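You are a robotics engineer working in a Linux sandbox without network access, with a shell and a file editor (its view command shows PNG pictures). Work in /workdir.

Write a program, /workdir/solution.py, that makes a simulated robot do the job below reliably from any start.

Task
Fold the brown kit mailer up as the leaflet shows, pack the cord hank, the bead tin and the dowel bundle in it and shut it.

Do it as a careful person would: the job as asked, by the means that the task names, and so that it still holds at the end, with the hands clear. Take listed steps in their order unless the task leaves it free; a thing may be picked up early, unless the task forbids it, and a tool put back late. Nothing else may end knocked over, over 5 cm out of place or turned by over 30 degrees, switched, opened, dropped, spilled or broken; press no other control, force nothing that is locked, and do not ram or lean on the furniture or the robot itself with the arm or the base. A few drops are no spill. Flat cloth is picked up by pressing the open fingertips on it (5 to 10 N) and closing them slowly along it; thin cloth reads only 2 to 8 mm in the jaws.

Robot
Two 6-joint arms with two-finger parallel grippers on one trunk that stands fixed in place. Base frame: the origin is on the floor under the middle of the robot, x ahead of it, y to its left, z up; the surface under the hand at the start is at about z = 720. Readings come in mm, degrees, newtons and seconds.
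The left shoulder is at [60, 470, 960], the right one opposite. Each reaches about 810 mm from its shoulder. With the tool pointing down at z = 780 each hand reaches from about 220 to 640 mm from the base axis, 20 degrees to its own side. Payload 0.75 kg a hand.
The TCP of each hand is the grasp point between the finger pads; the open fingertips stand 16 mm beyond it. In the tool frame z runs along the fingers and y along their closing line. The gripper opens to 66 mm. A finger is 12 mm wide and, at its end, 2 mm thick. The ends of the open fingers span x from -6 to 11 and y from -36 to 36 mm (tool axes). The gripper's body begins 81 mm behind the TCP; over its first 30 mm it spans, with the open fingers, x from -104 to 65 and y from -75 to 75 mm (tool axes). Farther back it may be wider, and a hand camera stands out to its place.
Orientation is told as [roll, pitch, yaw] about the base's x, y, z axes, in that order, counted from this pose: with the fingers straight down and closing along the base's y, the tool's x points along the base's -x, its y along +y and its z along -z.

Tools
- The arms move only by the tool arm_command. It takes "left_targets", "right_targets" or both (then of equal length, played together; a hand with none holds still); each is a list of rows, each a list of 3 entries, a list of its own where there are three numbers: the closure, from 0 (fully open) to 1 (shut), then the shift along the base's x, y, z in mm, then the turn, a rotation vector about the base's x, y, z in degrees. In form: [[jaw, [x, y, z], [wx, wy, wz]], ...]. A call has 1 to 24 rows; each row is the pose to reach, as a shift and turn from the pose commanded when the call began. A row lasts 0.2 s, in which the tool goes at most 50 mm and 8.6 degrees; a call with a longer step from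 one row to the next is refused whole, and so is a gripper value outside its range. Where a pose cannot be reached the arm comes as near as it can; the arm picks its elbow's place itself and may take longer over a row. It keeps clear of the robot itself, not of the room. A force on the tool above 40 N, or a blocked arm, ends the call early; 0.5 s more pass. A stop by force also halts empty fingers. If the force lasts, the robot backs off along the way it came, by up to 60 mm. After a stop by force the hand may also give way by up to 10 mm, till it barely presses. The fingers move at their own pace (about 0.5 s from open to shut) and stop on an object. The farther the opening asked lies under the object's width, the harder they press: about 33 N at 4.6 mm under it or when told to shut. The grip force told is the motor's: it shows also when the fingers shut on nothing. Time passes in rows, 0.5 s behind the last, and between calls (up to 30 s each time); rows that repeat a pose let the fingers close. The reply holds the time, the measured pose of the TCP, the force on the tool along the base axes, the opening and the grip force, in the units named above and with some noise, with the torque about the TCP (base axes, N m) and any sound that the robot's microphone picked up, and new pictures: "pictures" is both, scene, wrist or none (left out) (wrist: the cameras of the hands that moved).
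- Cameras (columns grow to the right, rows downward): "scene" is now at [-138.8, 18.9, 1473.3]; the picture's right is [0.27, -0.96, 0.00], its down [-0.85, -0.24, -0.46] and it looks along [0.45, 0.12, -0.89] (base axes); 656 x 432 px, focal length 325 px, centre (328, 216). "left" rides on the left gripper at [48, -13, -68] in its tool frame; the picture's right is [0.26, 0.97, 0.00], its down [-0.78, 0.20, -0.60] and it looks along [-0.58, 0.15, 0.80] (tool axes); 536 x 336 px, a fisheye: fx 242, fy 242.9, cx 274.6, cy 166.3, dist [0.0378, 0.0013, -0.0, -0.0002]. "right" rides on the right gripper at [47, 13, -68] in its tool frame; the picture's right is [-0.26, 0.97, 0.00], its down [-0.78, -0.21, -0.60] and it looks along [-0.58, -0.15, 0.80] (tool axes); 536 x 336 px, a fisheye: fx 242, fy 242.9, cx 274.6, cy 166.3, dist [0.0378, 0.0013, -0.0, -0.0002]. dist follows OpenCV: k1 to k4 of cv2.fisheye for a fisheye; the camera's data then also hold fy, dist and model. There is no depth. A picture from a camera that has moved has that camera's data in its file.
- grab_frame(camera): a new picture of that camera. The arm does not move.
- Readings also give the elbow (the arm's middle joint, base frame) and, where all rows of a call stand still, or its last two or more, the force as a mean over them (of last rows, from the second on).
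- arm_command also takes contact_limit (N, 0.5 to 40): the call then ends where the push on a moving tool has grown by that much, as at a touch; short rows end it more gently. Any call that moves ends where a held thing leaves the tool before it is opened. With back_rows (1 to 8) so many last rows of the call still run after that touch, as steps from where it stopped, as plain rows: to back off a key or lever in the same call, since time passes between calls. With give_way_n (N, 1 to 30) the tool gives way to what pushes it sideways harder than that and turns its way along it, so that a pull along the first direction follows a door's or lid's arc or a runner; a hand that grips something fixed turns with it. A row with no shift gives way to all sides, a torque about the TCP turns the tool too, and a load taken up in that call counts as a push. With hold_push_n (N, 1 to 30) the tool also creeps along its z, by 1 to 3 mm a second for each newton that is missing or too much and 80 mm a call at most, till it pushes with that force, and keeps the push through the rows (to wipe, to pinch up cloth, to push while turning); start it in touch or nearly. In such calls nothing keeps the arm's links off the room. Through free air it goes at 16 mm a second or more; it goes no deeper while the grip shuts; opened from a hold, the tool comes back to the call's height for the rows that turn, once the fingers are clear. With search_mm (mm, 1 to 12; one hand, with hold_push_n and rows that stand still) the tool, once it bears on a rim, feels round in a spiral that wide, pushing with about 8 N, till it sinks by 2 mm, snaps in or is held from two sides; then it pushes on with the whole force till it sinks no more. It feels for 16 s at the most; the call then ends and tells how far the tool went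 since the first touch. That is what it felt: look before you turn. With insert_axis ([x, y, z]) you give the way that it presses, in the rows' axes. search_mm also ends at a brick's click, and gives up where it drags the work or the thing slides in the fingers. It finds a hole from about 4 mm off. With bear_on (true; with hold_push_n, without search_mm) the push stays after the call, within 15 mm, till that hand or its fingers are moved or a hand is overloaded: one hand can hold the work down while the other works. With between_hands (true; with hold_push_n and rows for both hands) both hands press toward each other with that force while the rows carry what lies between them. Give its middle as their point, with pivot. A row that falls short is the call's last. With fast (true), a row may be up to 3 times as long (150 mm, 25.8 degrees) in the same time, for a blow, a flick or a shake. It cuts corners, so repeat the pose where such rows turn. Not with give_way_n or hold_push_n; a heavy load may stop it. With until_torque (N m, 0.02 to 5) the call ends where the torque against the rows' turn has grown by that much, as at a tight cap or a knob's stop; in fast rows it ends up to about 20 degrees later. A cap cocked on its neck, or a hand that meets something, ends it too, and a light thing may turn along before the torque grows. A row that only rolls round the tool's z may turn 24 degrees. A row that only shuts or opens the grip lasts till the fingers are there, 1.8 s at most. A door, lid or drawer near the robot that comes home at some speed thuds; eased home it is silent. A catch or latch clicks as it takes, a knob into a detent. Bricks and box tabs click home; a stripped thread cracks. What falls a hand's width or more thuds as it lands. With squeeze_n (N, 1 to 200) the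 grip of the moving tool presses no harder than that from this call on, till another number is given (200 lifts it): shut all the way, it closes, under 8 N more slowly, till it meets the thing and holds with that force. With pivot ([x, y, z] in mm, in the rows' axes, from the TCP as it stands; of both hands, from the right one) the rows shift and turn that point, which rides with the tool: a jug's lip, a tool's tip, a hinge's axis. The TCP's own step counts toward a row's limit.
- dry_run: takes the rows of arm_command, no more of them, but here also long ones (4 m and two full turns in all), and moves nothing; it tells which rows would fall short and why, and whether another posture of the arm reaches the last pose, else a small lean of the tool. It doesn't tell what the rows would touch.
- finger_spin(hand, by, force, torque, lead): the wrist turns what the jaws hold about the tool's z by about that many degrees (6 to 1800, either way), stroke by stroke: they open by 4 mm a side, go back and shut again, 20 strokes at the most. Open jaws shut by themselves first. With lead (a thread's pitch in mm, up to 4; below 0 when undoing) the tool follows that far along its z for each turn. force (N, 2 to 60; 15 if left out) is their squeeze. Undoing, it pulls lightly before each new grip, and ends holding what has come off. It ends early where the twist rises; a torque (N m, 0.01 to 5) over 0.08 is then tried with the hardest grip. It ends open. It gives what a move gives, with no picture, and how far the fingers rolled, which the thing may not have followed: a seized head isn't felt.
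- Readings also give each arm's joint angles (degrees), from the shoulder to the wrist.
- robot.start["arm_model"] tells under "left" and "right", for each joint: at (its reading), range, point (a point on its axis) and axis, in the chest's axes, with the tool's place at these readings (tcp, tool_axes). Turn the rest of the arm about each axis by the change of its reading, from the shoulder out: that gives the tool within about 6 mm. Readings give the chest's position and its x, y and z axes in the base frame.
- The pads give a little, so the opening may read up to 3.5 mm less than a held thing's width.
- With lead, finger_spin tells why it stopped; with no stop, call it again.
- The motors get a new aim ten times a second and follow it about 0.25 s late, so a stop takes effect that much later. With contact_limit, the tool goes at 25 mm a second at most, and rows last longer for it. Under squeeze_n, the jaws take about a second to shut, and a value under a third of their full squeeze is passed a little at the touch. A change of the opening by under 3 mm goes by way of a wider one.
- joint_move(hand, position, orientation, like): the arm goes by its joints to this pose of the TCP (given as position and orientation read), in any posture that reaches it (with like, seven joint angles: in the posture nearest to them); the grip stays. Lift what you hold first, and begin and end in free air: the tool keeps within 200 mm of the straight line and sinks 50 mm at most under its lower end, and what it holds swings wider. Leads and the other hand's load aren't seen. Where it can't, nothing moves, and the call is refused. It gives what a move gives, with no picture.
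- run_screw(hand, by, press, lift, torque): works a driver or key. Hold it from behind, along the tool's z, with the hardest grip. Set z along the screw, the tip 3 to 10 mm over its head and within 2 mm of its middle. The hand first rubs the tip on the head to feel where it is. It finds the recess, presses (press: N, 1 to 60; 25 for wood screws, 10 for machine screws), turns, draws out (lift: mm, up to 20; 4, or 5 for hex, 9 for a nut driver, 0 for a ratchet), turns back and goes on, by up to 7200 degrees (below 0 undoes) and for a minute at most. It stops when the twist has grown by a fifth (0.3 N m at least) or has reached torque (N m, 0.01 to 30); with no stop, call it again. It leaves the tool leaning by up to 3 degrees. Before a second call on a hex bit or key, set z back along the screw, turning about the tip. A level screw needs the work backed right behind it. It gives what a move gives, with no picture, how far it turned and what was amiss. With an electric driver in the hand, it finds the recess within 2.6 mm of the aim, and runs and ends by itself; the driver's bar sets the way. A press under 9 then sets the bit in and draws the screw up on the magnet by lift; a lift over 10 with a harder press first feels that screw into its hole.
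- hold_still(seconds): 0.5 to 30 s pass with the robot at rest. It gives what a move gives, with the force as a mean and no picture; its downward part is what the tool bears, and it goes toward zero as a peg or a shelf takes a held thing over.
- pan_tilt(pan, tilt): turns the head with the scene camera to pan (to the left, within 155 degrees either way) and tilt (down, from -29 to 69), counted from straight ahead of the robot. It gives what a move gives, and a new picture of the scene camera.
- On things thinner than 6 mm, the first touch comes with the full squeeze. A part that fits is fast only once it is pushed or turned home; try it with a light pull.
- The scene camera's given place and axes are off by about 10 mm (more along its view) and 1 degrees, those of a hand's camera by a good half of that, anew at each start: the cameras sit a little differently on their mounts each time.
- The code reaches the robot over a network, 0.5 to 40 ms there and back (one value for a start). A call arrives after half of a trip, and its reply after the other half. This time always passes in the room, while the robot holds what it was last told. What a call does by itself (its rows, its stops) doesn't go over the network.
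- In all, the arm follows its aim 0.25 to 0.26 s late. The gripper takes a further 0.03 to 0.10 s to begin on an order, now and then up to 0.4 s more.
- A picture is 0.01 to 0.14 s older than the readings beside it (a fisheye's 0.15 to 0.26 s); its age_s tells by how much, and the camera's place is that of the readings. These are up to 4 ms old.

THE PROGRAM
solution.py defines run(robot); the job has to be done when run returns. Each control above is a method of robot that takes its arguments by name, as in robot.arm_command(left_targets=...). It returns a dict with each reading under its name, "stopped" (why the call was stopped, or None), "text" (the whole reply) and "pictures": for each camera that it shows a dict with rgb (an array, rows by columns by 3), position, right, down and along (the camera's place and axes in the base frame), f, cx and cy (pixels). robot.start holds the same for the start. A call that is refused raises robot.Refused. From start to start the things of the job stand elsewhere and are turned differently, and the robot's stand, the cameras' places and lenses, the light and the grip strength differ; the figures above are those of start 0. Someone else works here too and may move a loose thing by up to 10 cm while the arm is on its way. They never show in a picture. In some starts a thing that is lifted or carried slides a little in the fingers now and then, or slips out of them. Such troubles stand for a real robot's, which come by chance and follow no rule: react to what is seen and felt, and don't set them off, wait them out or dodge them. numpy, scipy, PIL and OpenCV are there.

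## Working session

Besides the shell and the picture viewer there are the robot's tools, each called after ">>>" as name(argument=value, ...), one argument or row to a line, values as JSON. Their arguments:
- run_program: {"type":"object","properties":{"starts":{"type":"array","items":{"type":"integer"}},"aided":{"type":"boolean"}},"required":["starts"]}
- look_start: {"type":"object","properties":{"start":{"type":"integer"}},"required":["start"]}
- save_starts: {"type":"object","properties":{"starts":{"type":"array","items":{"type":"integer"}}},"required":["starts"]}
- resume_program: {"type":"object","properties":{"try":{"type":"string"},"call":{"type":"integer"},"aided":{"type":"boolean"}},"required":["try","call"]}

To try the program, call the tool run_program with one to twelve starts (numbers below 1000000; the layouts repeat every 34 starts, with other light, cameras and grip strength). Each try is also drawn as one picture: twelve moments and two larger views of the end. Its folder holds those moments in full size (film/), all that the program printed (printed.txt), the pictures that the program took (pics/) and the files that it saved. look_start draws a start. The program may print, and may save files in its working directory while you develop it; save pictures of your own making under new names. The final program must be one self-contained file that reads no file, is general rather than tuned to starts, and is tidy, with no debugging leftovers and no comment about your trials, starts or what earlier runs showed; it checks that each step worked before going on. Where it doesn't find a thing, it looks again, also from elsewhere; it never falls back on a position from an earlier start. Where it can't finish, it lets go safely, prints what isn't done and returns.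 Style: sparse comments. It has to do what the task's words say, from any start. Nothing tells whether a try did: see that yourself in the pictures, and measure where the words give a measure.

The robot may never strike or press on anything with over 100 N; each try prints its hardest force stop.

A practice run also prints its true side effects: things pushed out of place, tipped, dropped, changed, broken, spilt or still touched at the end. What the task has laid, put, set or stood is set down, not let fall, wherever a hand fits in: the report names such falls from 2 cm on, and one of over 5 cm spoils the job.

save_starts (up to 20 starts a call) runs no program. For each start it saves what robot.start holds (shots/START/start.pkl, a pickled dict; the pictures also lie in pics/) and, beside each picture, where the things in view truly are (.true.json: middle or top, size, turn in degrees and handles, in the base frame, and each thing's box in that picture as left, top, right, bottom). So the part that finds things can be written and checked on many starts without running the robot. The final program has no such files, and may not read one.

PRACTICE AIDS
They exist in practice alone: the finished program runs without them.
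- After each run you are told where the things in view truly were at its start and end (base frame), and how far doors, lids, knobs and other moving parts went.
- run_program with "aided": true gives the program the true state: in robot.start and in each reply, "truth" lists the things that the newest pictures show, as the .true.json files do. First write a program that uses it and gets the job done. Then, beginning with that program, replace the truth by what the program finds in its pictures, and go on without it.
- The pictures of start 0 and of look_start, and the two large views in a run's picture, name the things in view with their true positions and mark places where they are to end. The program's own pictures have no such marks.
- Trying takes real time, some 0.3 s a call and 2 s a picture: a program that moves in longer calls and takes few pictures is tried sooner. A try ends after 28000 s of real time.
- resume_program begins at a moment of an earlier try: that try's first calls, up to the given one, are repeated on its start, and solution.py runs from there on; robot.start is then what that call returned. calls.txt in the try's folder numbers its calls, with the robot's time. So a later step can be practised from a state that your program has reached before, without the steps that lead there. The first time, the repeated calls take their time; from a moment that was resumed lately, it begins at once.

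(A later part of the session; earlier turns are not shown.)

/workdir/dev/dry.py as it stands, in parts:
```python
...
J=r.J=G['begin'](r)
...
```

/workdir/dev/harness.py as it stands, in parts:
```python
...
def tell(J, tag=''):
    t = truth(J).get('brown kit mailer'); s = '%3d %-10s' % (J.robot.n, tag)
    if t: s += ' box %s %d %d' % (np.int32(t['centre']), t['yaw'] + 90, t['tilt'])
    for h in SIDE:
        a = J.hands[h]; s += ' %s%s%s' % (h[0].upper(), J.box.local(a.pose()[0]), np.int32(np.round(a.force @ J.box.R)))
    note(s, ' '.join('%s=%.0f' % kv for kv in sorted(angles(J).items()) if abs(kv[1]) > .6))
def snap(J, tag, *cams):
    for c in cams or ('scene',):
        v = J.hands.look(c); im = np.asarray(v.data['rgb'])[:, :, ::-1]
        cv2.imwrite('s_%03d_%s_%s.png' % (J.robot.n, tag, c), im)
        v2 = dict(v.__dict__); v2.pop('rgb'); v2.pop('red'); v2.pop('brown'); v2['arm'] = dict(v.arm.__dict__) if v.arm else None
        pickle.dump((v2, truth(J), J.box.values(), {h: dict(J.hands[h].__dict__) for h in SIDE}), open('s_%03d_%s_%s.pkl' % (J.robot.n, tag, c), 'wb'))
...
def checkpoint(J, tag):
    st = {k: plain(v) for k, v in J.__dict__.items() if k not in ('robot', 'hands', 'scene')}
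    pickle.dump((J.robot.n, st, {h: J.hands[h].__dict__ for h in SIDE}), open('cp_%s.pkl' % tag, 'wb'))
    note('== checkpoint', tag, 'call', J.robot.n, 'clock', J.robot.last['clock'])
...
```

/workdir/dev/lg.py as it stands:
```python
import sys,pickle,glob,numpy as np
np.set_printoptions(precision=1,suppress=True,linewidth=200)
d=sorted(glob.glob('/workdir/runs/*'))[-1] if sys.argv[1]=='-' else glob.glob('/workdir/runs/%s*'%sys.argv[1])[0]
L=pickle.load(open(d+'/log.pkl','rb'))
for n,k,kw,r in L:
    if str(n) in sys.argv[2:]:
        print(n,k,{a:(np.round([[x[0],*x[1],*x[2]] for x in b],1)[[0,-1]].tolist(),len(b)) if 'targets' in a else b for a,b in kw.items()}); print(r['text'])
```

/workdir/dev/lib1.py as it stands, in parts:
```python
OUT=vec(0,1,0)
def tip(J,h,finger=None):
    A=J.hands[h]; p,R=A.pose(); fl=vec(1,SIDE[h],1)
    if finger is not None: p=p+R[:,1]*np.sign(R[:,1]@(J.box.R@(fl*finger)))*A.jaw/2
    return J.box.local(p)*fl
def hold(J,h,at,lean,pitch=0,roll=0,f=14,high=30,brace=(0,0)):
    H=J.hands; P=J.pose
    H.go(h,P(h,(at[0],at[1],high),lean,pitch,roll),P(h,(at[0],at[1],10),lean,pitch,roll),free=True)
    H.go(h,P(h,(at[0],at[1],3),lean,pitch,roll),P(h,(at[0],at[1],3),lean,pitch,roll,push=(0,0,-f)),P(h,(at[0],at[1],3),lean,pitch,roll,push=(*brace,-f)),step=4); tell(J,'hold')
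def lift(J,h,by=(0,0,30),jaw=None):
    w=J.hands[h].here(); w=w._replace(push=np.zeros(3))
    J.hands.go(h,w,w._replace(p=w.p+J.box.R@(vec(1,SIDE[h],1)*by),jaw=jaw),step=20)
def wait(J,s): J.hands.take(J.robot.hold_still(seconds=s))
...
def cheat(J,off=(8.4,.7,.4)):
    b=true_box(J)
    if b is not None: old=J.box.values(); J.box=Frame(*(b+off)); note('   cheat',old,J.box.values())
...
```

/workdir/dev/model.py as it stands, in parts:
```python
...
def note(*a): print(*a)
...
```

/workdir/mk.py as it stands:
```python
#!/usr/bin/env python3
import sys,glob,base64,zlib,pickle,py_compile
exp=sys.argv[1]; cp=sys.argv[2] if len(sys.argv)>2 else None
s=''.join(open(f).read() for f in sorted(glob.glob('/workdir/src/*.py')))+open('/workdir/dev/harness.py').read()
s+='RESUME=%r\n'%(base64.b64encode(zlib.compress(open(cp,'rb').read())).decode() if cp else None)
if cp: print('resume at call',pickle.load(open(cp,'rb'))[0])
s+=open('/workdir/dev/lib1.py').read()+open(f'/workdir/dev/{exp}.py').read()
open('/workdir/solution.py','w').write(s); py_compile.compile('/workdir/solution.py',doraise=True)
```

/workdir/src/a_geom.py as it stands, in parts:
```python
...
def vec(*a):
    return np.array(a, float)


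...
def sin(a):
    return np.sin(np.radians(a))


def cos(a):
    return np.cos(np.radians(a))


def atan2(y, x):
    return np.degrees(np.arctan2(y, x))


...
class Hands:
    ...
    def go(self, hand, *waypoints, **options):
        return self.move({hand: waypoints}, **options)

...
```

```bash
cd /workdir; cut -c1-260 $(ls -d runs/* | tail -1)/out.txt
```

```text
160 off        box [410  11 721] 4 0 L[-13.9  31.2   4. ][-3  4 24] R[   0.  -151.4   43. ][ 8  3 -8] B=81 F=85 lBE=84 lFE=87 rBE=85 rFE=83 rI=32 rO=44 rT=1 rW=21
   cheat [416.4  10.7   2.4] [418.4  12.7   4.4]
163 hold       box [410  12 721] 4 0 L[-3.  50.6  3.8][-1  3 22] R[  -7.6 -153.    43.7][ 8  3 -7] B=80 F=85 lBE=84 lFE=68 lT=-1 rBE=85 rFE=83 rI=32 rO=43 rT=1
164 b85        box [411  13 721] 5 0 L[-2.2 51.3  3.8][-2  5 23] R[  3.2 -94.8  65.8][-8 -7 12] B=80 F=84 lBE=84 lFE=68 rBE=90 rFE=90 rI=32 rO=90 rW=21
== checkpoint side3 call 164 clock 308.7
165 roll0      box [411  13 721] 5 0 L[-2.3 51.4  3.8][-2  5 25] R[ -4.1 -76.5  69.5][ 9  3 -6] B=80 F=84 lBE=84 lFE=68 rBE=93 rFE=94 rI=52 rO=91 rT=8 rW=21
      gap 50.6 0.0 [-4.1 94.2 51.8]
166 roll1      box [411  13 721] 5 0 L[-2.3 51.4  3.9][-2  4 24] R[ -4.2 -72.9  64.6][ 0  0 -5] B=80 F=84 lBE=84 lFE=68 rBE=92 rFE=94 rI=66 rO=91 rT=12 rW=21
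      gap 50.6 0.1 [-4.3 94.6 52.2]
167 roll2      box [411  13 721] 5 0 L[-2.2 51.4  3.9][-1  4 24] R[ -2.1 -70.8  59.2][-6 -8  3] B=80 F=84 lBE=84 lFE=68 rBE=92 rFE=94 rI=81 rO=91 rT=13 rW=21
      gap 50.6 0.2 [-2.  94.9 52.5]
168 roll3      box [411  13 721] 5 0 L[-2.1 51.4  3.9][-1  3 24] R[ -0.7 -70.9  45.9][-6 -8  4] B=80 F=84 lBE=84 lFE=68 rBE=93 rFE=95 rI=100 rO=91 rT=11 rW=21
      gap 49.6 0.3 [-0.6 94.9 40.8]
169 roll4      box [411  13 721] 5 0 L[-2.1 51.4  3.9][-1  4 24] R[  0.4 -72.9  33.4][-5 -9  6] B=80 F=84 lBE=84 lFE=68 rBE=90 rFE=90 rI=118 rO=90 rT=10 rW=21
      gap 44.8 1.6 [ 0.5 95.7 30.2]
170 roll5      box [412  13 721] 5 0 L[-2.1 51.4  3.9][-1  3 23] R[  1.3 -77.7  26.7][-5 -7  6] B=80 F=84 lBE=84 lFE=69 rBE=90 rFE=90 rI=133 rO=90 rT=10 rW=21
      gap 34.2 1.9 [ 1.3 95.2 25.2]
171 roll6      box [412  13 721] 5 0 L[-2.1 51.4  3.9][-1  4 23] R[  1.4 -80.6  25.6][-6 -9  8] B=80 F=84 lBE=84 lFE=68 rBE=90 rFE=90 rI=132 rO=90 rT=18 rW=21
      gap 27.8 9.0 [ 1.4 92.6 24.9]
172 roll7      box [412  13 721] 5 0 L[-2.2 51.3  3.9][-1  5 23] R[  1.2 -83.1  24.7][ 8  9 -1] B=80 F=84 lBE=84 lFE=68 rBE=90 rFE=90 rI=130 rO=90 rT=28 rW=21
      gap 23.0 10.7 [ 1.3 90.6 24.3]
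173 roll8      box [412  13 721] 5 0 L[-2.2 51.3  3.9][-1  4 24] R[  0.9 -86.8  24. ][ 7  5 -3] B=80 F=84 lBE=84 lFE=68 rBE=90 rFE=90 rI=126 rO=90 rT=42 rW=21
      gap 15.0 12.7 [ 1.  90.8 23.8]
174 squeezed   box [412  13 721] 5 0 L[-2.2 51.3  3.9][-1  4 24] R[  1.2 -89.4  23.4][ 6  4 -2] B=80 F=84 lBE=84 lFE=68 rBE=90 rFE=90 rI=122 rO=90 rT=54 rW=21
175 open       box [412  13 721] 5 0 L[-2.2 51.3  3.9][-1  3 22] R[ -0.4 -86.8  23.9][-6 -6  3] B=80 F=84 lBE=84 lFE=68 rBE=89 rFE=89 rI=118 rO=90 rT=41 rW=21
176 up         box [412  13 721] 5 0 L[-2.2 51.1  3.9][-2  3 23] R[ -18.7 -192.8  128.8][ 8  5 -3] B=80 F=84 lBE=84 lFE=68 lI=1 lT=-1 rI=72 rT=24 rW=21
== checkpoint side4 call 178 clock 322.9
```

```bash
cd /workdir; python3 - <<'EOF'
import cv2,numpy as np
a=cv2.imread('runs/041_start14/s_177_up_scene.png'); b=cv2.imread('runs/041_start14/s_178_up_right.png')
a=cv2.resize(a[90:230,230:420],None,fx=4,fy=4,interpolation=cv2.INTER_CUBIC); b=cv2.resize(b,None,fx=560/336,fy=560/336)
cv2.imwrite('tmp/v.png',np.hstack([a,b]))
EOF
python3 dev/lg.py - 171 172 173 174 175 | cut -c1-200 | grep -v "^left_\|^chest\|^head\|joint\|elbow"
```

```text
171 arm_command {'right_targets': ([[0.6, 0.3, -3.9, -2.8, -2.0, -0.2, -0.0], [0.6, 0.3, -3.9, -2.8, -2.0, -0.2, -0.0]], 1), 'pictures': 'none', 'squeeze_n': 15}
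clock: 316.8
right_position: [419.6, -72.7, 762.1]
right_orientation: [2.2, -21.8, 4.6]
right_contact_force: [-5.7, -9.7, 8.2]
right_ft_torque: [0.16, 0.01, 0.03]
right_finger_gap: 27.8
right_grasp_force: 9.0
172 arm_command {'right_targets': ([[0.8, 2.8, -5.6, 8.6, 0.8, -0.5, -0.2], [0.8, 2.8, -5.6, 8.6, 0.8, -0.5, -0.2]], 1), 'pictures': 'none', 'squeeze_n': 15}
clock: 317.6
right_position: [419.7, -75.3, 761.2]
right_orientation: [2.3, -21.8, 4.9]
right_contact_force: [7.4, 9.4, -1.2]
right_ft_torque: [-0.16, -0.05, 0.01]
right_finger_gap: 23.0
right_grasp_force: 10.7
173 arm_command {'right_targets': ([[0.9, 0.2, -2.5, -0.2, -0.0, -0.0, -0.0], [0.9, 0.2, -2.5, -0.2, -0.0, -0.0, -0.0]], 1), 'pictures': 'none', 'squeeze_n': 15}
clock: 318.6
right_position: [419.7, -79.0, 760.5]
right_orientation: [2.3, -21.8, 4.8]
right_contact_force: [6.4, 6.0, -3.4]
right_ft_torque: [0.08, -0.15, 0.13]
right_finger_gap: 15.0
right_grasp_force: 12.7
174 hold_still {'seconds': 1}
clock: 320.1
right_position: [420.2, -81.5, 759.9]
right_orientation: [2.1, -21.9, 4.9]
right_contact_force: [4.9, 4.2, -1.7]
right_mean force: [5.4, 4.88, -1.95]
right_ft_torque: [-0.03, -0.03, 0.04]
right_finger_gap: 10.2
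right_grasp_force: 10.2
175 arm_command {'right_targets': ([[0.5, 4.9, -3.6, -5.1, -0.5, 0.2, -0.7], [0.5, 4.9, -3.6, -5.1, -0.5, 0.2, -0.7]], 1), 'pictures': 'none'}
clock: 321.4
right_position: [418.4, -79.1, 760.4]
right_orientation: [2.3, -21.7, 4.7]
right_contact_force: [-5.6, -6.6, 3.1]
right_ft_torque: [0.18, -0.09, 0.14]
right_finger_gap: 30.4
right_grasp_force: 0.6
```

View /workdir/tmp/v.png

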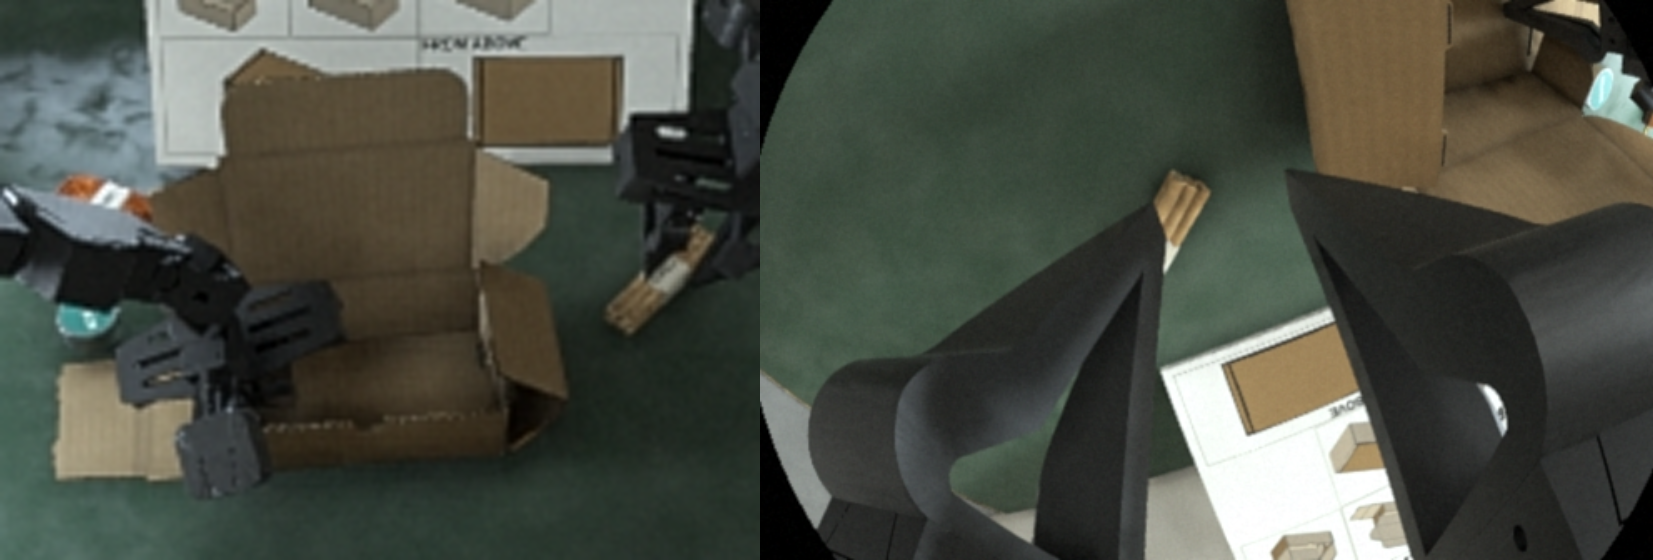

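View /workdir/runs/041_start14/film.png

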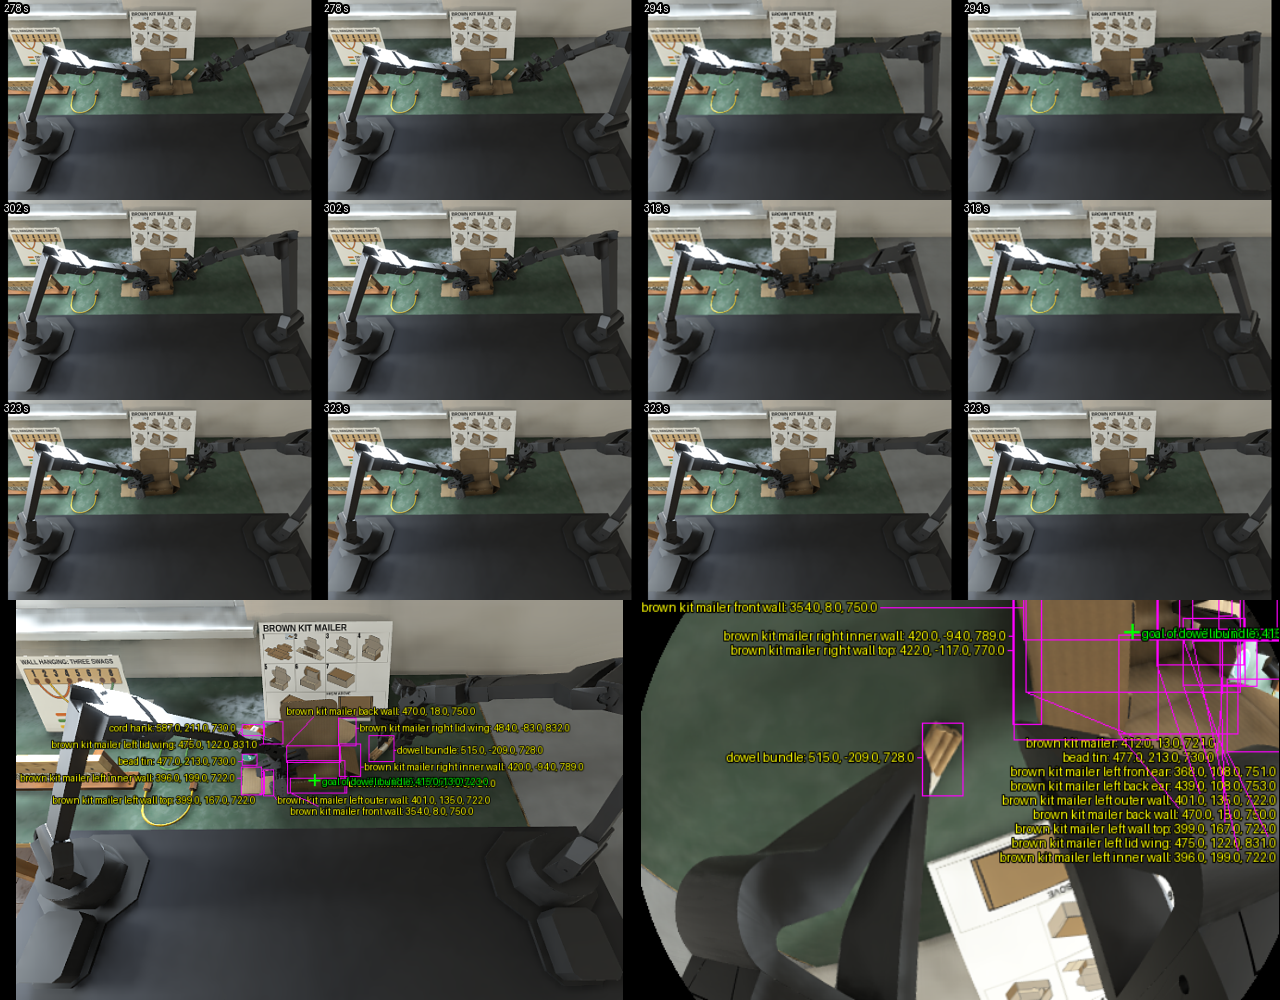

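```bash
cd /workdir; cat > dev/x15.py <<'EOF'
def main(J):
    H=J.hands; P=J.pose; h='right'; o='left'
    def A(b):
        r=np.interp(b,[5,50],[74,52]); return P(h,(0,93+r*cos(b)+2*sin(b),1.4+r*sin(b)),45,0,0,push=2*vec(0,-sin(b),cos(b)))
    H.go(h,P(h,(0,180,60),45,0,0),P(h,(0,160,30),45,0,0),free=True); tell(J,'beside')
    H.go(h,A(40),A(55),A(70),A(83),step=12); tell(J,'b85')
    def O(y,z,lean,pitch,jaw,f=2,d=0): return P(h,(0,y,z),lean,pitch,0,jaw,push=(0,-f,-d),finger=OUT)
    for i,w in enumerate([(99,52,40,5,50),(99,50,15,22,50),(99,38,12,22,46),(99,30,8,22,36),(98,30,3,22,24)]):
        H.go(h,O(*w),step=10,swing=4,squeeze_n=20); tell(J,'roll%d'%i); note('      gap',H[h].gap,J.robot.last['right_grasp_force'],tip(J,h,OUT))
    def C(z,d=0,jaw=0): return P(h,(0,90,z),2,22,0,jaw,push=(0,0,-d))
    H.go(h,C(30),rest=4); tell(J,'shut'); note('      gap',H[h].gap,J.robot.last['right_grasp_force'])
    checkpoint(J,'shut')
    for z,d in ((26,5),(22,10),(16,14),(10,14)):
        H.go(h,C(z,d),step=2); tell(J,'down'); note('      gap',H[h].gap,J.robot.last['right_grasp_force'])
    H.go(h,C(15,0),C(15,0,30)); tell(J,'open')
    checkpoint(J,'side5')
EOF
./mk.py x15 runs/041_start14/cp_side4.pkl; python3 dev/dry.py
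```

```text
resume at call 178
dry run ok, 16 s
```

>>> resume_program(
  try="041_start14",
  call=178,
  aided=true,
)

```text
start 14: the program ran to its end; ended at 340 s after 13 calls; force stops 0; side effects: kit box is still touched; kit box right side is still touched; picture: runs/042_start14/film.png
truly, at the start (base frame, mm): brown kit mailer middle [343.0, 16.0, 721.0], turned -91.0 degrees; cord hank middle [587.0, 211.0, 730.0], turned -115.0 degrees; brown kit mailer inside top [347.0, 16.0, 723.0], turned -91.0 degrees; bead tin middle [462.0, 215.0, 730.0], turned 17.0 degrees; dowel bundle middle [479.0, -205.0, 728.0], turned -31.0 degrees; brown kit mailer right back ear middle [423.0, -99.0, 721.0], turned to 0.0 degrees (shut 90.0, open 0.0); brown kit mailer right outer wall middle [341.0, -107.0, 721.0], turned to -0.0 degrees (shut 90.0, open 0.0); brown kit mailer right wall top middle [340.0, -139.0, 721.0], turned to 0.0 degrees (shut 90.0, open 0.0); brown kit mailer right inner wall middle [339.0, -171.0, 721.0], turned to 0.0 degrees (shut 90.0, open 0.0); brown kit mailer right lid wing middle [506.0, -91.0, 721.0], turned to 0.0 degrees (shut 90.0, open 0.0); brown kit mailer back wall middle [427.0, 14.0, 721.0], turned to -0.0 degrees (shut 90.0, open 0.0); brown kit mailer right front ear middle [259.0, -96.0, 721.0], turned to -0.0 degrees (shut 90.0, open 0.0); brown kit mailer left wall top middle [347.0, 171.0, 721.0], turned to 0.0 degrees (shut 90.0, open 0.0); brown kit mailer left inner wall middle [347.0, 202.0, 721.0], turned to 0.0 degrees (shut 90.0, open 0.0); brown kit mailer left outer wall middle [346.0, 138.0, 721.0], turned to -0.0 degrees (shut 90.0, open 0.0); brown kit mailer lid middle [508.0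, 12.0, 721.0], turned to -0.0 degrees (shut 90.0, open 0.0)
truly, at the end (base frame, mm): brown kit mailer middle [418.0, 17.0, 721.0], turned -81.0 degrees; cord hank middle [587.0, 211.0, 730.0], turned -115.0 degrees; brown kit mailer inside top [422.0, 18.0, 723.0], turned -81.0 degrees; bead tin middle [477.0, 213.0, 730.0], turned 23.0 degrees; brown kit mailer right outer wall middle [430.0, -61.0, 747.0], turned to 119.0 degrees (shut 90.0, open 0.0); brown kit mailer right wall top middle [428.0, -44.0, 775.0], turned to 20.6 degrees (shut 90.0, open 0.0); brown kit mailer left front ear middle [349.0, 106.0, 757.0], turned to 69.8 degrees (shut 90.0, open 0.0); brown kit mailer right front ear middle [364.0, -60.0, 749.0], turned to 155.0 degrees (shut 90.0, open 0.0); brown kit mailer left outer wall middle [400.0, 139.0, 722.0], turned to 0.8 degrees (shut 90.0, open 0.0); brown kit mailer left back ear middle [461.0, 117.0, 758.0], turned to 84.1 degrees (shut 90.0, open 0.0); brown kit mailer right inner wall middle [423.0, -16.0, 765.0], turned to 64.3 degrees (shut 90.0, open 0.0); brown kit mailer front wall middle [346.0, 7.0, 743.0], turned to 48.3 degrees (shut 90.0, open 0.0); brown kit mailer right back ear middle [493.0, -41.0, 749.0], turned to 150.1 degrees (shut 90.0, open 0.0); brown kit mailer back wall middle [492.0, 28.0, 742.0], turned to 45.4 degrees (shut 90.0, open 0.0); brown kit mailer left wall top middle [395.0, 171.0, 722.0], turned to -0.8 degrees (shut 90.0, open 0.0); brown kit mailer left inner wall middle [391.0, 202.0, 723.0], turned to 0.7 degrees (shut 90.0, open 0.0)
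truly, parts that move: brown kit mailer right back ear turns from 90 (shut) to 0 (open) degrees: 0 at the start, 0 to 157.3 on the way, 150.1 at the end; brown kit mailer right outer wall turns from 90 (shut) to 0 (open) degrees: -0 at the start, -0 to 125.2 on the way, 119 at the end; brown kit mailer right wall top turns from 90 (shut) to 0 (open) degrees: 0 at the start, 0 to 53.9 on the way, 20.6 at the end; brown kit mailer right inner wall turns from 90 (shut) to 0 (open) degrees: 0 at the start, 0 to 133.4 on the way, 64.3 at the end; brown kit mailer right lid wing turns from 90 (shut) to 0 (open) degrees: 0 at the start, 0 to 20.8 on the way, 20.7 at the end; brown kit mailer back wall turns from 90 (shut) to 0 (open) degrees: -0 at the start, -0 to 80.6 on the way, 45.4 at the end; brown kit mailer right front ear turns from 90 (shut) to 0 (open) degrees: -0 at the start, -0 to 158.1 on the way, 155 at the end; brown kit mailer left wall top turns from 90 (shut) to 0 (open) degrees: 0 at the start, -0.8 to 0 on the way, -0.8 at the end
```

```bash
cd /workdir; cut -c1-260 $(ls -d runs/* | tail -1)/out.txt
```

```text
179 beside     box [412  13 721] 5 0 L[-2.1 50.9  4.1][-2  3 22] R[  -3.3 -158.    31. ][-6 -3  5] B=80 F=84 lBE=84 lFE=68 lT=-1 rBE=85 rFE=83 rI=72 rO=51 rT=24
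180 b85        box [412  13 721] 5 0 L[-2.1 50.9  4.1][-2  3 23] R[ -0.9 -98.9  52.6][-7 -6  5] B=80 F=83 lBE=84 lFE=69 rBE=89 rFE=89 rI=72 rO=87 rT=24 rW=21
181 roll0      box [416  15 726] 7 3 L[ 0.4 52.6  5.4][-4  7 29] R[  12.6 -103.6   51.7][  8  -6 -13] B=78 F=79 lBE=84 lFE=70 lO=3 rBE=137 rFE=143 rI=72 rO=97 rT=24 rW=21
      gap 48.3 0.1 [ 11.7 123.1  36.1]
182 roll1      box [417  16 721] 8 0 L[ 1.  53.7  3.7][-1  5 24] R[ 14.7 -97.2  51.7][ -7 -18   5] B=61 F=62 lBE=84 lFE=70 lO=1 lT=-1 rBE=152 rFE=154 rI=72 rO=110 rT=24
      gap 48.6 0.1 [ 13.6 121.5  45.8]
183 roll2      box [417  16 721] 8 0 L[ 1.1 53.7  3.7][-1  5 23] R[ 14.7 -85.9  48. ][-3 -9  8] B=46 F=47 lBE=84 lFE=70 lO=1 lT=-1 rBE=157 rFE=158 rI=72 rO=121 rT=24
      gap 45.8 0.0 [ 14.  108.3  43. ]
184 roll3      box [417  16 721] 8 0 L[ 1.1 53.7  3.6][ 0  4 23] R[ 13.  -78.2  47.6][-4 -9 15] B=41 F=41 lBE=84 lFE=70 lO=1 lT=-1 rBE=157 rFE=158 rI=72 rO=125 rT=24
      gap 35.8 0.0 [12.7 95.9 44.6]
185 roll4      box [417  16 721] 8 0 L[ 1.1 53.5  3.7][-1  5 24] R[ 12.6 -73.6  49.9][ 2  0 11] B=38 F=38 lBE=84 lFE=70 lO=1 lT=-1 rBE=150 rFE=151 rI=72 rO=125 rT=24
      gap 25.0 1.6 [12.5 85.5 48.7]
186 shut       box [417  16 721] 8 0 L[ 1.1 53.5  3.7][-1  5 24] R[  5.4 -91.2  30.7][1 0 4] B=45 F=49 lBE=84 lFE=70 lO=1 lT=-1 rBE=123 rFE=130 rI=66 rO=107 rT=22
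      gap 0.0 10.9
== checkpoint shut call 186 clock 334.9
187 down       box [417  16 721] 8 0 L[ 1.1 53.5  3.7][-1  4 24] R[  3.7 -94.   23.5][1 0 6] B=45 F=52 lBE=84 lFE=70 lO=1 lT=-1 rBE=123 rFE=129 rI=64 rO=108 rT=21
      gap 0.0 11.2
188 down       box [417  16 721] 8 0 L[ 1.1 53.5  3.7][ 0  5 23] R[  1.7 -97.8  12.3][ 0 -2  6] B=46 F=52 lBE=84 lFE=70 lO=1 lT=-1 rBE=126 rFE=136 rI=64 rO=110 rT=21
      gap 0.0 11.3
189 down       box [417  16 721] 8 0 L[ 1.1 53.5  3.7][-1  4 23] R[  -0.  -101.4    1.5][-3 -6 10] B=47 F=53 lBE=84 lFE=70 lO=1 lT=-1 rBE=129 rFE=140 rI=64 rO=111 rT=21
      gap 0.0 11.4
190 down       box [417  16 721] 8 0 L[ 1.2 53.6  3.6][ 1  3 21] R[   0.  -101.3    1.4][-10 -12  21] B=47 F=53 lBE=84 lFE=70 lO=1 lT=-1 rBE=130 rFE=141 rI=64 rO=111 rT=21
      gap 0.0 11.3
191 open       box [418  17 721] 9 0 L[ 1.6 54.3  3.7][-2  6 24] R[   5.4 -108.1    4.6][ 3 -3 -9] B=45 F=48 lBE=84 lFE=70 lO=1 lT=-1 rBE=150 rFE=155 rI=64 rO=119 rT=21
== checkpoint side5 call 191 clock 340.2
```

```bash
cd /workdir; cat > dev/x16.py <<'EOF'
def main(J):
    H=J.hands; P=J.pose; h='right'; o='left'
    lift(J,o,(0,5,20)); cheat(J); hold(J,o,(0,42),15,10,180,f=17)
    def A(b,r=79): return P(h,(0,93.2+r*cos(b),1.4+r*sin(b)),45,0,0,push=1.6*vec(0,-sin(b),cos(b)))
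    H.go(h,P(h,(0,174,6),45,0,0),step=10); tell(J,'under')
    for part in ((10,25,40,55),(70,82,93)):
        H.go(h,*[A(b) for b in part],step=12); tell(J,'b%d'%part[-1])
    checkpoint(J,'side2')
    IN=-OUT
    def T(a,jaw,lean,pitch,f=5,rho=21):
        n=a+14
        return P(h,(0,93.2+rho*cos(a),59.4+rho*sin(a)),lean,pitch,0,jaw,push=f*vec(0,-sin(n),cos(n)),finger=IN)
    H.go(h,T(104,20,45,0,2)); tell(J,'jaw')
    for w in ((120,22,42,5),(140,25,36,12),(160,27,28,18),(180,26,20,22),(200,24,12,22),(220,22,8,22)):
        H.go(h,T(*w),step=4,swing=4); tell(J,'a%d'%w[0]); p=tip(J,h,IN); note('       in',p,'out',tip(J,h,OUT),'a %.0f rho %.0f'%(atan2(p[2]-59.4,p[1]-93.2)%360,np.hypot(p[2]-59.4,p[1]-93.2)))
    checkpoint(J,'side3')
    def C(y,z,jaw): return P(h,(0,y,z),3,22,0,jaw,push=(0,0,-2))
    for w in ((85,35,22),(85,24,22)):
        H.go(h,C(*w),step=6,squeeze_n=15); tell(J,'down'); note('      gap',H[h].gap,J.robot.last['right_grasp_force'])
    H.go(h,C(90,22,0),rest=5); tell(J,'shut'); note('      gap',H[h].gap,J.robot.last['right_grasp_force'])
    checkpoint(J,'shut')
    H.go(h,C(90,22,30),rest=2); tell(J,'open')
EOF
./mk.py x16 runs/040_start14/cp_side1.pkl; python3 dev/dry.py
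```

```text
resume at call 154
call 167 hands 25 apart
call 168 hands 10 apart
call 169 hands 8 apart
call 170 hands 12 apart
call 171 hands 12 apart
dry run ok, 20 s
```

>>> resume_program(
  try="040_start14",
  call=154,
  aided=true,
)

```text
start 14: the program ran to its end; ended at 319 s after 17 calls; force stops 0; side effects: kit box is still touched; kit box right inner is still touched; picture: runs/043_start14/film.png
truly, at the start (base frame, mm): brown kit mailer middle [343.0, 16.0, 721.0], turned -91.0 degrees; cord hank middle [587.0, 211.0, 730.0], turned -115.0 degrees; brown kit mailer inside top [347.0, 16.0, 723.0], turned -91.0 degrees; bead tin middle [462.0, 215.0, 730.0], turned 17.0 degrees; dowel bundle middle [479.0, -205.0, 728.0], turned -31.0 degrees; brown kit mailer right back ear middle [423.0, -99.0, 721.0], turned to 0.0 degrees (shut 90.0, open 0.0); brown kit mailer right outer wall middle [341.0, -107.0, 721.0], turned to -0.0 degrees (shut 90.0, open 0.0); brown kit mailer right wall top middle [340.0, -139.0, 721.0], turned to 0.0 degrees (shut 90.0, open 0.0); brown kit mailer right inner wall middle [339.0, -171.0, 721.0], turned to 0.0 degrees (shut 90.0, open 0.0); brown kit mailer right lid wing middle [506.0, -91.0, 721.0], turned to 0.0 degrees (shut 90.0, open 0.0); brown kit mailer back wall middle [427.0, 14.0, 721.0], turned to -0.0 degrees (shut 90.0, open 0.0); brown kit mailer right front ear middle [259.0, -96.0, 721.0], turned to -0.0 degrees (shut 90.0, open 0.0); brown kit mailer left wall top middle [347.0, 171.0, 721.0], turned to 0.0 degrees (shut 90.0, open 0.0); brown kit mailer left inner wall middle [347.0, 202.0, 721.0], turned to 0.0 degrees (shut 90.0, open 0.0); brown kit mailer left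 outer wall middle [346.0, 138.0, 721.0], turned to -0.0 degrees (shut 90.0, open 0.0); brown kit mailer lid middle [508.0, 12.0, 721.0], turned to -0.0 degrees (shut 90.0, open 0.0)
truly, at the end (base frame, mm): brown kit mailer middle [407.0, 1.0, 721.0], turned -88.0 degrees; brown kit mailer inside top [411.0, 1.0, 723.0], turned -88.0 degrees; bead tin middle [477.0, 213.0, 730.0], turned 23.0 degrees; dowel bundle middle [515.0, -209.0, 728.0], turned -42.0 degrees; brown kit mailer right inner wall middle [410.0, -72.0, 757.0], turned to 69.6 degrees (shut 90.0, open 0.0); brown kit mailer right wall top middle [410.0, -91.0, 780.0], turned to 79.8 degrees (shut 90.0, open 0.0); brown kit mailer right outer wall middle [410.0, -93.0, 751.0], turned to 88.1 degrees (shut 90.0, open 0.0); brown kit mailer right front ear middle [378.0, -90.0, 751.0], turned to 89.2 degrees (shut 90.0, open 0.0); brown kit mailer left front ear middle [371.0, 91.0, 751.0], turned to 87.4 degrees (shut 90.0, open 0.0); brown kit mailer right back ear middle [445.0, -88.0, 752.0], turned to 89.0 degrees (shut 90.0, open 0.0); brown kit mailer left back ear middle [438.0, 95.0, 752.0], turned to 84.2 degrees (shut 90.0, open 0.0); brown kit mailer front wall middle [351.0, -1.0, 750.0], turned to 85.6 degrees (shut 90.0, open 0.0); brown kit mailer left outer wall middle [402.0, 123.0, 722.0], turned to 0.2 degrees (shut 90.0, open 0.0); brown kit mailer back wall middle [465.0, 3.0, 750.0], turned to 82.0 degrees (shut 90.0, open 0.0); brown kit mailer right lid wing middle [473.0, -98.0, 833.0], turned to 20.7 degrees (shut 90.0, open 0.0); brown kit mailer left wall top middle [401.0, 156.0, 722.0], turned to -0.8 degrees (shut 90.0, open 0.0)
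truly, parts that move: brown kit mailer right back ear turns from 90 (shut) to 0 (open) degrees: 0 at the start, 0 to 93.2 on the way, 89 at the end; brown kit mailer right outer wall turns from 90 (shut) to 0 (open) degrees: -0 at the start, -0.1 to 90.9 on the way, 88.1 at the end; brown kit mailer right wall top turns from 90 (shut) to 0 (open) degrees: 0 at the start, -0.6 to 80.9 on the way, 79.8 at the end; brown kit mailer right inner wall turns from 90 (shut) to 0 (open) degrees: 0 at the start, -0.7 to 72.8 on the way, 69.6 at the end; brown kit mailer right lid wing turns from 90 (shut) to 0 (open) degrees: 0 at the start, 0 to 20.8 on the way, 20.7 at the end; brown kit mailer back wall turns from 90 (shut) to 0 (open) degrees: -0 at the start, -0 to 82 on the way, 82 at the end; brown kit mailer right front ear turns from 90 (shut) to 0 (open) degrees: -0 at the start, -0 to 97.4 on the way, 89.2 at the end; brown kit mailer left wall top turns from 90 (shut) to 0 (open) degrees: 0 at the start, -0.8 to 0 on the way, -0.8 at the end
```

```bash
cd /workdir; cut -c1-260 $(ls -d runs/* | tail -1)/out.txt
```

```text
   cheat [416.4  10.7   2.4] [416.4  10.7   2.4]
157 hold       box [409   9 721] 2 0 L[ 0.8 42.8  3.7][-8 11 27] R[   4.3 -216.5    7.8][-4  0  4] B=81 F=88 Lid=1 lBE=84 lFE=88 lT=-1 rI=32
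158 under      box [409   9 721] 2 0 L[ 0.9 42.8  3.6][-8 10 28] R[   0.7 -174.7    6.8][-5 -4  5] B=81 F=88 lBE=84 lFE=87 lT=-1 rBE=85 rFE=82 rI=49 rO=4 rT=6
159 b55        box [409   9 721] 2 0 L[ 1.  42.7  3.6][-8 10 28] R[  -0.7 -138.6   65. ][ 2 -2 -7] B=81 F=87 lBE=84 lFE=87 rBE=85 rFE=84 rI=45 rO=48 rT=6 rW=21
160 b93        box [409   9 721] 2 0 L[ 1.  42.7  3.6][-7  9 28] R[ -1.7 -87.7  80.8][-6 -5  4] B=81 F=86 lBE=84 lFE=87 rBE=88 rFE=89 rI=42 rO=86 rT=5 rW=21
== checkpoint side2 call 160 clock 304.4
161 jaw        box [409   9 721] 2 0 L[ 1.  42.6  3.6][-7  8 27] R[ -2.  -88.6  78.3][-1  0  9] B=81 F=86 lBE=84 lFE=87 rBE=89 rFE=89 rI=43 rO=87 rT=5 rW=21
162 a120       box [409   9 721] 2 0 L[ 1.1 42.6  3.6][-6  8 27] R[ -2.3 -83.2  78.6][7 1 5] B=81 F=86 lBE=84 lFE=87 rBE=90 rFE=90 rI=43 rO=90 rT=7 rW=21
       in [-2.4 75.2 86.1] out [-2.2 91.2 71.1] a 124 rho 32
163 a140       box [409   9 721] 2 0 L[ 1.2 42.6  3.6][-6  7 27] R[ -2.3 -78.9  77.6][ 0 -1 10] B=80 F=86 lBE=84 lFE=87 rBE=93 rFE=97 rI=52 rO=91 rT=16 rW=21
       in [-2.5 68.9 85.1] out [-2.1 88.8 70.1] a 133 rho 35
164 a160       box [409   9 721] 2 0 L[ 1.2 42.6  3.5][-6  8 27] R[ -2.  -74.7  75.4][-4 -2 13] B=80 F=86 lBE=84 lFE=87 rBE=92 rFE=95 rI=54 rO=91 rT=29 rW=21
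       in [-2.3 62.9 81.9] out [-1.8 86.5 68.8] a 143 rho 38
165 a180       box [409   9 721] 2 0 L[ 1.2 42.4  3.6][-5  8 28] R[ -1.3 -73.5  64.6][-3  1 14] B=81 F=86 lBE=84 lFE=87 rBE=89 rFE=89 rI=65 rO=87 rT=73 rW=21
       in [-1.4 61.4 69.3] out [-1.2 85.7 59.9] a 163 rho 33
166 a200       box [409   9 721] 2 0 L[ 1.3 42.1  3.5][-5  7 26] R[ -1.1 -72.5  59.6][-3  3 16] B=81 F=86 lBE=84 lFE=87 rBE=89 rFE=89 rI=69 rO=88 rT=77 rW=21
       in [-1.3 60.8 62.4] out [-0.8 84.2 56.9] a 175 rho 32
167 a220       box [409   9 721] 2 0 L[ 1.3 41.9  3.5][-4  7 25] R[ -0.9 -72.9  56.6][-4  4 16] B=81 F=86 lBE=84 lFE=87 rBE=89 rFE=89 rI=72 rO=88 rT=79 rW=21
       in [-1.1 62.1 58.4] out [-0.7 83.8 54.8] a 182 rho 31
== checkpoint side3 call 167 clock 313.7
168 down       box [409   9 721] 2 0 L[ 1.3 41.9  3.5][-5  7 28] R[ -0.5 -68.9  49.7][-5 -2 15] B=82 F=86 lBE=84 lFE=87 rBE=89 rFE=89 rI=73 rO=88 rT=80 rW=21
      gap 20.8 0.1
169 down       box [409   9 721] 2 0 L[ 1.3 41.8  3.5][-5  7 27] R[ -0.9 -63.4  41.8][ 1  6 16] B=82 F=86 lBE=84 lFE=87 rBE=89 rFE=89 rI=70 rO=88 rT=81 rW=21
      gap 20.2 0.0
170 shut       box [409   9 721] 2 0 L[ 1.3 41.5  3.7][-5  6 27] R[ -2.7 -72.3  36.1][ 7 13  5] B=82 F=86 lBE=84 lFE=87 rBE=89 rFE=89 rI=70 rO=88 rT=80 rW=21
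      gap 0.0 21.2
== checkpoint shut call 170 clock 317.3
171 open       box [407   1 721] 2 0 L[-1.5 36.6  3.9][-3  2 22] R[ -6.3 -65.1  39.5][ 4 13  6] B=82 F=86 lBE=84 lFE=87 rBE=89 rFE=89 rI=70 rO=88 rT=80 rW=21
```

```bash
cd /workdir; cat > dev/x17.py <<'EOF'
def main(J):
    H=J.hands; P=J.pose; h='right'; o='left'
    IN=-OUT
    def T(y,z,jaw,lean,pitch,fy=0,fz=0): return P(h,(0,y,z),lean,pitch,0,jaw,push=(0,-fy,-fz),finger=IN)
    def say(tag):
        tell(J,tag); note('       in',tip(J,h,IN),'out',tip(J,h,OUT),'gap',H[h].gap,J.robot.last['right_grasp_force'])
    H.go(h,T(87,79,44,45,0,1.6),rest=1); say('jaw')
    for w in ((85,74,44,40,8,2,4),(82,68,44,35,15,1.5,7),(80,62,44,30,20,0,8),(78,56,44,28,22,0,8)):
        H.go(h,T(*w),step=4,swing=4); say('press')
    checkpoint(J,'side3')
    for w in ((66,52,44,22,22,0,3),(57,40,44,16,22,0,2),(58,28,40,10,22,0,2),(68,22,29,5,22,0,1)):
        H.go(h,T(*w),step=6,swing=4,squeeze_n=15); say('roll')
    def C(y,z,jaw): return P(h,(0,y,z),3,22,0,jaw)
    H.go(h,C(89,20,0),rest=5); say('shut')
    checkpoint(J,'shut')
    H.go(h,C(89,20,30),rest=2); say('open')
    H.go(h,C(89,90,30),P(h,(-20,170,130),15,10,0,30)); say('up')
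    snap(J,'up','scene')
    checkpoint(J,'side4')
EOF
./mk.py x17 runs/043_start14/cp_side2.pkl; python3 dev/dry.py
```

```text
resume at call 160
164 press      L[-0. 42.  3.][ 0 -1  0] R[ -0.  -99.1  51. ][0 0 0] 
       in [-0. 80. 62.] out [ -0.  118.1  40. ] gap 44.0 0.1
Traceback (most recent call last):
  File "/workdir/dev/dry.py", line 26, in <module>
    try: G['main'](J); print('dry run ok, %.0f s'%r.clock)
         ~~~~~~~~~^^^
  File "solution.py", line 723, in main
    H.go(h,T(*w),step=4,swing=4); say('press')
    ~~~~^^^^^^^^^^^^^^^^^^^^^^^^
  File "solution.py", line 225, in go
    return self.move({hand: waypoints}, **options)
           ~~~~~~~~~^^^^^^^^^^^^^^^^^^^^^^^^^^^^^^
  File "solution.py", line 195, in move
    raise Trouble("a place is out of the %s hand's reach" % arm.name)
dry.Trouble: a place is out of the right hand's reach
```

>>> resume_program(
  try="043_start14",
  call=160,
  aided=true,
)

```text
start 14: the program ran to its end; ended at 309 s after 4 calls; force stops 0; side effects: kit box is still touched; kit box right inner is still touched; picture: runs/044_start14/film.png
truly, at the start (base frame, mm): brown kit mailer middle [343.0, 16.0, 721.0], turned -91.0 degrees; cord hank middle [587.0, 211.0, 730.0], turned -115.0 degrees; brown kit mailer inside top [347.0, 16.0, 723.0], turned -91.0 degrees; bead tin middle [462.0, 215.0, 730.0], turned 17.0 degrees; dowel bundle middle [479.0, -205.0, 728.0], turned -31.0 degrees; brown kit mailer right back ear middle [423.0, -99.0, 721.0], turned to 0.0 degrees (shut 90.0, open 0.0); brown kit mailer right outer wall middle [341.0, -107.0, 721.0], turned to -0.0 degrees (shut 90.0, open 0.0); brown kit mailer right wall top middle [340.0, -139.0, 721.0], turned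 to 0.0 degrees (shut 90.0, open 0.0); brown kit mailer right inner wall middle [339.0, -171.0, 721.0], turned to 0.0 degrees (shut 90.0, open 0.0); brown kit mailer right lid wing middle [506.0, -91.0, 721.0], turned to 0.0 degrees (shut 90.0, open 0.0); brown kit mailer back wall middle [427.0, 14.0, 721.0], turned to -0.0 degrees (shut 90.0, open 0.0); brown kit mailer right front ear middle [259.0, -96.0, 721.0], turned to -0.0 degrees (shut 90.0, open 0.0); brown kit mailer left wall top middle [347.0, 171.0, 721.0], turned to 0.0 degrees (shut 90.0, open 0.0); brown kit mailer left inner wall middle [347.0, 202.0, 721.0], turned to 0.0 degrees (shut 90.0, open 0.0); brown kit mailer left outer wall middle [346.0, 138.0, 721.0], turned to -0.0 degrees (shut 90.0, open 0.0); brown kit mailer lid middle [508.0, 12.0, 721.0], turned to -0.0 degrees (shut 90.0, open 0.0)
truly, at the end (base frame, mm): brown kit mailer middle [409.0, 9.0, 721.0], turned -88.0 degrees; brown kit mailer inside top [413.0, 9.0, 723.0], turned -88.0 degrees; bead tin middle [477.0, 213.0, 730.0], turned 23.0 degrees; dowel bundle middle [515.0, -209.0, 728.0], turned -42.0 degrees; brown kit mailer right wall top middle [413.0, -97.0, 782.0], turned to 10.5 degrees (shut 90.0, open 0.0); brown kit mailer right inner wall middle [412.0, -69.0, 779.0], turned to 105.0 degrees (shut 90.0, open 0.0); brown kit mailer right outer wall middle [413.0, -90.0, 750.0], turned to 77.5 degrees (shut 90.0, open 0.0); brown kit mailer right front ear middle [380.0, -83.0, 751.0], turned to 87.6 degrees (shut 90.0, open 0.0); brown kit mailer left front ear middle [373.0, 99.0, 751.0], turned to 87.4 degrees (shut 90.0, open 0.0); brown kit mailer right back ear middle [448.0, -77.0, 752.0], turned to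 94.2 degrees (shut 90.0, open 0.0); brown kit mailer left back ear middle [440.0, 103.0, 752.0], turned to 84.2 degrees (shut 90.0, open 0.0); brown kit mailer front wall middle [353.0, 7.0, 750.0], turned to 85.8 degrees (shut 90.0, open 0.0); brown kit mailer left outer wall middle [404.0, 132.0, 722.0], turned to 0.1 degrees (shut 90.0, open 0.0); brown kit mailer back wall middle [468.0, 12.0, 750.0], turned to 81.0 degrees (shut 90.0, open 0.0); brown kit mailer right lid wing middle [476.0, -90.0, 832.0], turned to 20.8 degrees (shut 90.0, open 0.0); brown kit mailer left wall top middle [403.0, 164.0, 722.0], turned to -0.8 degrees (shut 90.0, open 0.0)
truly, parts that move: brown kit mailer right back ear turns from 90 (shut) to 0 (open) degrees: 0 at the start, 0 to 94.2 on the way, 94.2 at the end; brown kit mailer right outer wall turns from 90 (shut) to 0 (open) degrees: -0 at the start, -0 to 85.8 on the way, 77.5 at the end; brown kit mailer right wall top turns from 90 (shut) to 0 (open) degrees: 0 at the start, 0 to 11.8 on the way, 10.5 at the end; brown kit mailer right inner wall turns from 90 (shut) to 0 (open) degrees: 0 at the start, 0 to 105 on the way, 105 at the end; brown kit mailer right lid wing turns from 90 (shut) to 0 (open) degrees: 0 at the start, 0 to 20.8 on the way, 20.8 at the end; brown kit mailer back wall turns from 90 (shut) to 0 (open) degrees: -0 at the start, -0 to 81.2 on the way, 81 at the end; brown kit mailer right front ear turns from 90 (shut) to 0 (open) degrees: -0 at the start, -0 to 88.9 on the way, 87.6 at the end; brown kit mailer left wall top turns from 90 (shut) to 0 (open) degrees: 0 at the start, -0.8 to 0 on the way, -0.8 at the end
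```

```bash
cd /workdir; cut -c1-260 $(ls -d runs/* | tail -1)/out.txt
```

```text
161 jaw        box [409   9 721] 2 0 L[ 1.1 42.4  3.7][-7  8 27] R[ -2.1 -98.3  65.7][1 0 5] B=81 F=86 lBE=84 lFE=87 rBE=87 rFE=88 rI=59 rO=80 rT=9 rW=21
       in [-2.1 82.9 81.4] out [ -2.1 113.8  50. ] gap 44.8 0.8
162 press      box [409   9 721] 2 0 L[ 1.1 42.4  3.7][-7  9 28] R[ -2.7 -99.9  58.4][10  5 -2] B=81 F=86 lBE=84 lFE=87 rBE=86 rFE=88 rI=79 rO=77 rT=12 rW=21
       in [-2.6 83.1 72.5] out [ -2.8 116.7  44.2] gap 44.8 0.9
163 press      box [409   9 721] 2 0 L[ 1.2 42.3  3.7][-6  9 28] R[  -5.9 -100.6   48.8][ 8  5 -3] B=81 F=86 lBE=84 lFE=87 rBE=86 rFE=87 rI=105 rO=74 rT=11 rW=21
       in [-5.7 82.4 61.3] out [ -6.  118.7  36.4] gap 44.5 0.8
164 press      box [409   9 721] 2 0 L[ 1.2 42.3  3.7][-4  7 26] R[ -6.2 -97.8  48.9][3 3 2] B=81 F=86 lBE=84 lFE=87 rBE=94 rFE=88 rI=105 rO=78 rT=10 rW=21
       in [-6.  78.7 59.9] out [ -6.4 116.8  37.9] gap 45.4 2.2
Traceback (most recent call last):
  File "solution.py", line 650, in run
    try: main(J)
         ~~~~^^^
  File "solution.py", line 723, in main
    H.go(h,T(*w),step=4,swing=4); say('press')
    ~~~~^^^^^^^^^^^^^^^^^^^^^^^^
  File "solution.py", line 225, in go
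    return self.move({hand: waypoints}, **options)
           ~~~~~~~~~^^^^^^^^^^^^^^^^^^^^^^^^^^^^^^
  File "solution.py", line 195, in move
    raise Trouble("a place is out of the %s hand's reach" % arm.name)
<run_path>.Trouble: a place is out of the right hand's reach
```

```bash
cd /workdir; cat > dev/x17.py <<'EOF'
def main(J):
    H=J.hands; P=J.pose; h='right'; o='left'
    IN=-OUT
    def T(y,z,jaw,lean,pitch,fy=0,fz=0): return P(h,(0,y,z),lean,pitch,0,jaw,push=(0,-fy,-fz),finger=IN)
    def say(tag):
        tell(J,tag); note('       in',tip(J,h,IN),'out',tip(J,h,OUT),'gap',H[h].gap,J.robot.last['right_grasp_force'])
    for w in ((87,76,0,45,0,2.5,1.5),(84,72,0,45,0,3.5,6),(81,65,0,45,0,2.5,9),(80,58,0,45,0,1.5,10),(81,54,0,45,0,1,11)):
        H.go(h,T(*w),step=4,swing=4); say('press')
    wait(J,2); say('dwelt')
    H.go(h,T(84,66,0,45,0),T(110,78,0,45,0),T(150,85,0,45,0),step=15); say('off')
    checkpoint(J,'side3')
    H.go(h,T(150,90,50,15,0),T(135,82,50,12,22),free=True); say('beside')
    for w in ((107,78,50,12,22),(80,68,50,12,22,0,1),(57,50,48,12,22,0,2),(55,34,44,10,22,0,2),(66,24,32,5,22,0,1)):
        H.go(h,T(*w),step=8,swing=4,squeeze_n=15); say('roll')
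    def C(y,z,jaw): return P(h,(0,y,z),3,22,0,jaw)
    H.go(h,C(89,20,0),rest=5); say('shut')
    checkpoint(J,'shut')
    H.go(h,C(89,20,30),rest=2); say('open')
    H.go(h,C(89,90,30),P(h,(-20,170,130),10,10,0,30)); say('up')
    snap(J,'up','scene')
    checkpoint(J,'side4')
EOF
./mk.py x17 runs/043_start14/cp_side2.pkl; python3 dev/dry.py
```

```text
resume at call 160
call 171 hands 25 apart
call 172 hands 14 apart
call 173 hands 8 apart
call 174 hands 11 apart
call 175 hands 11 apart
dry run ok, 21 s
```

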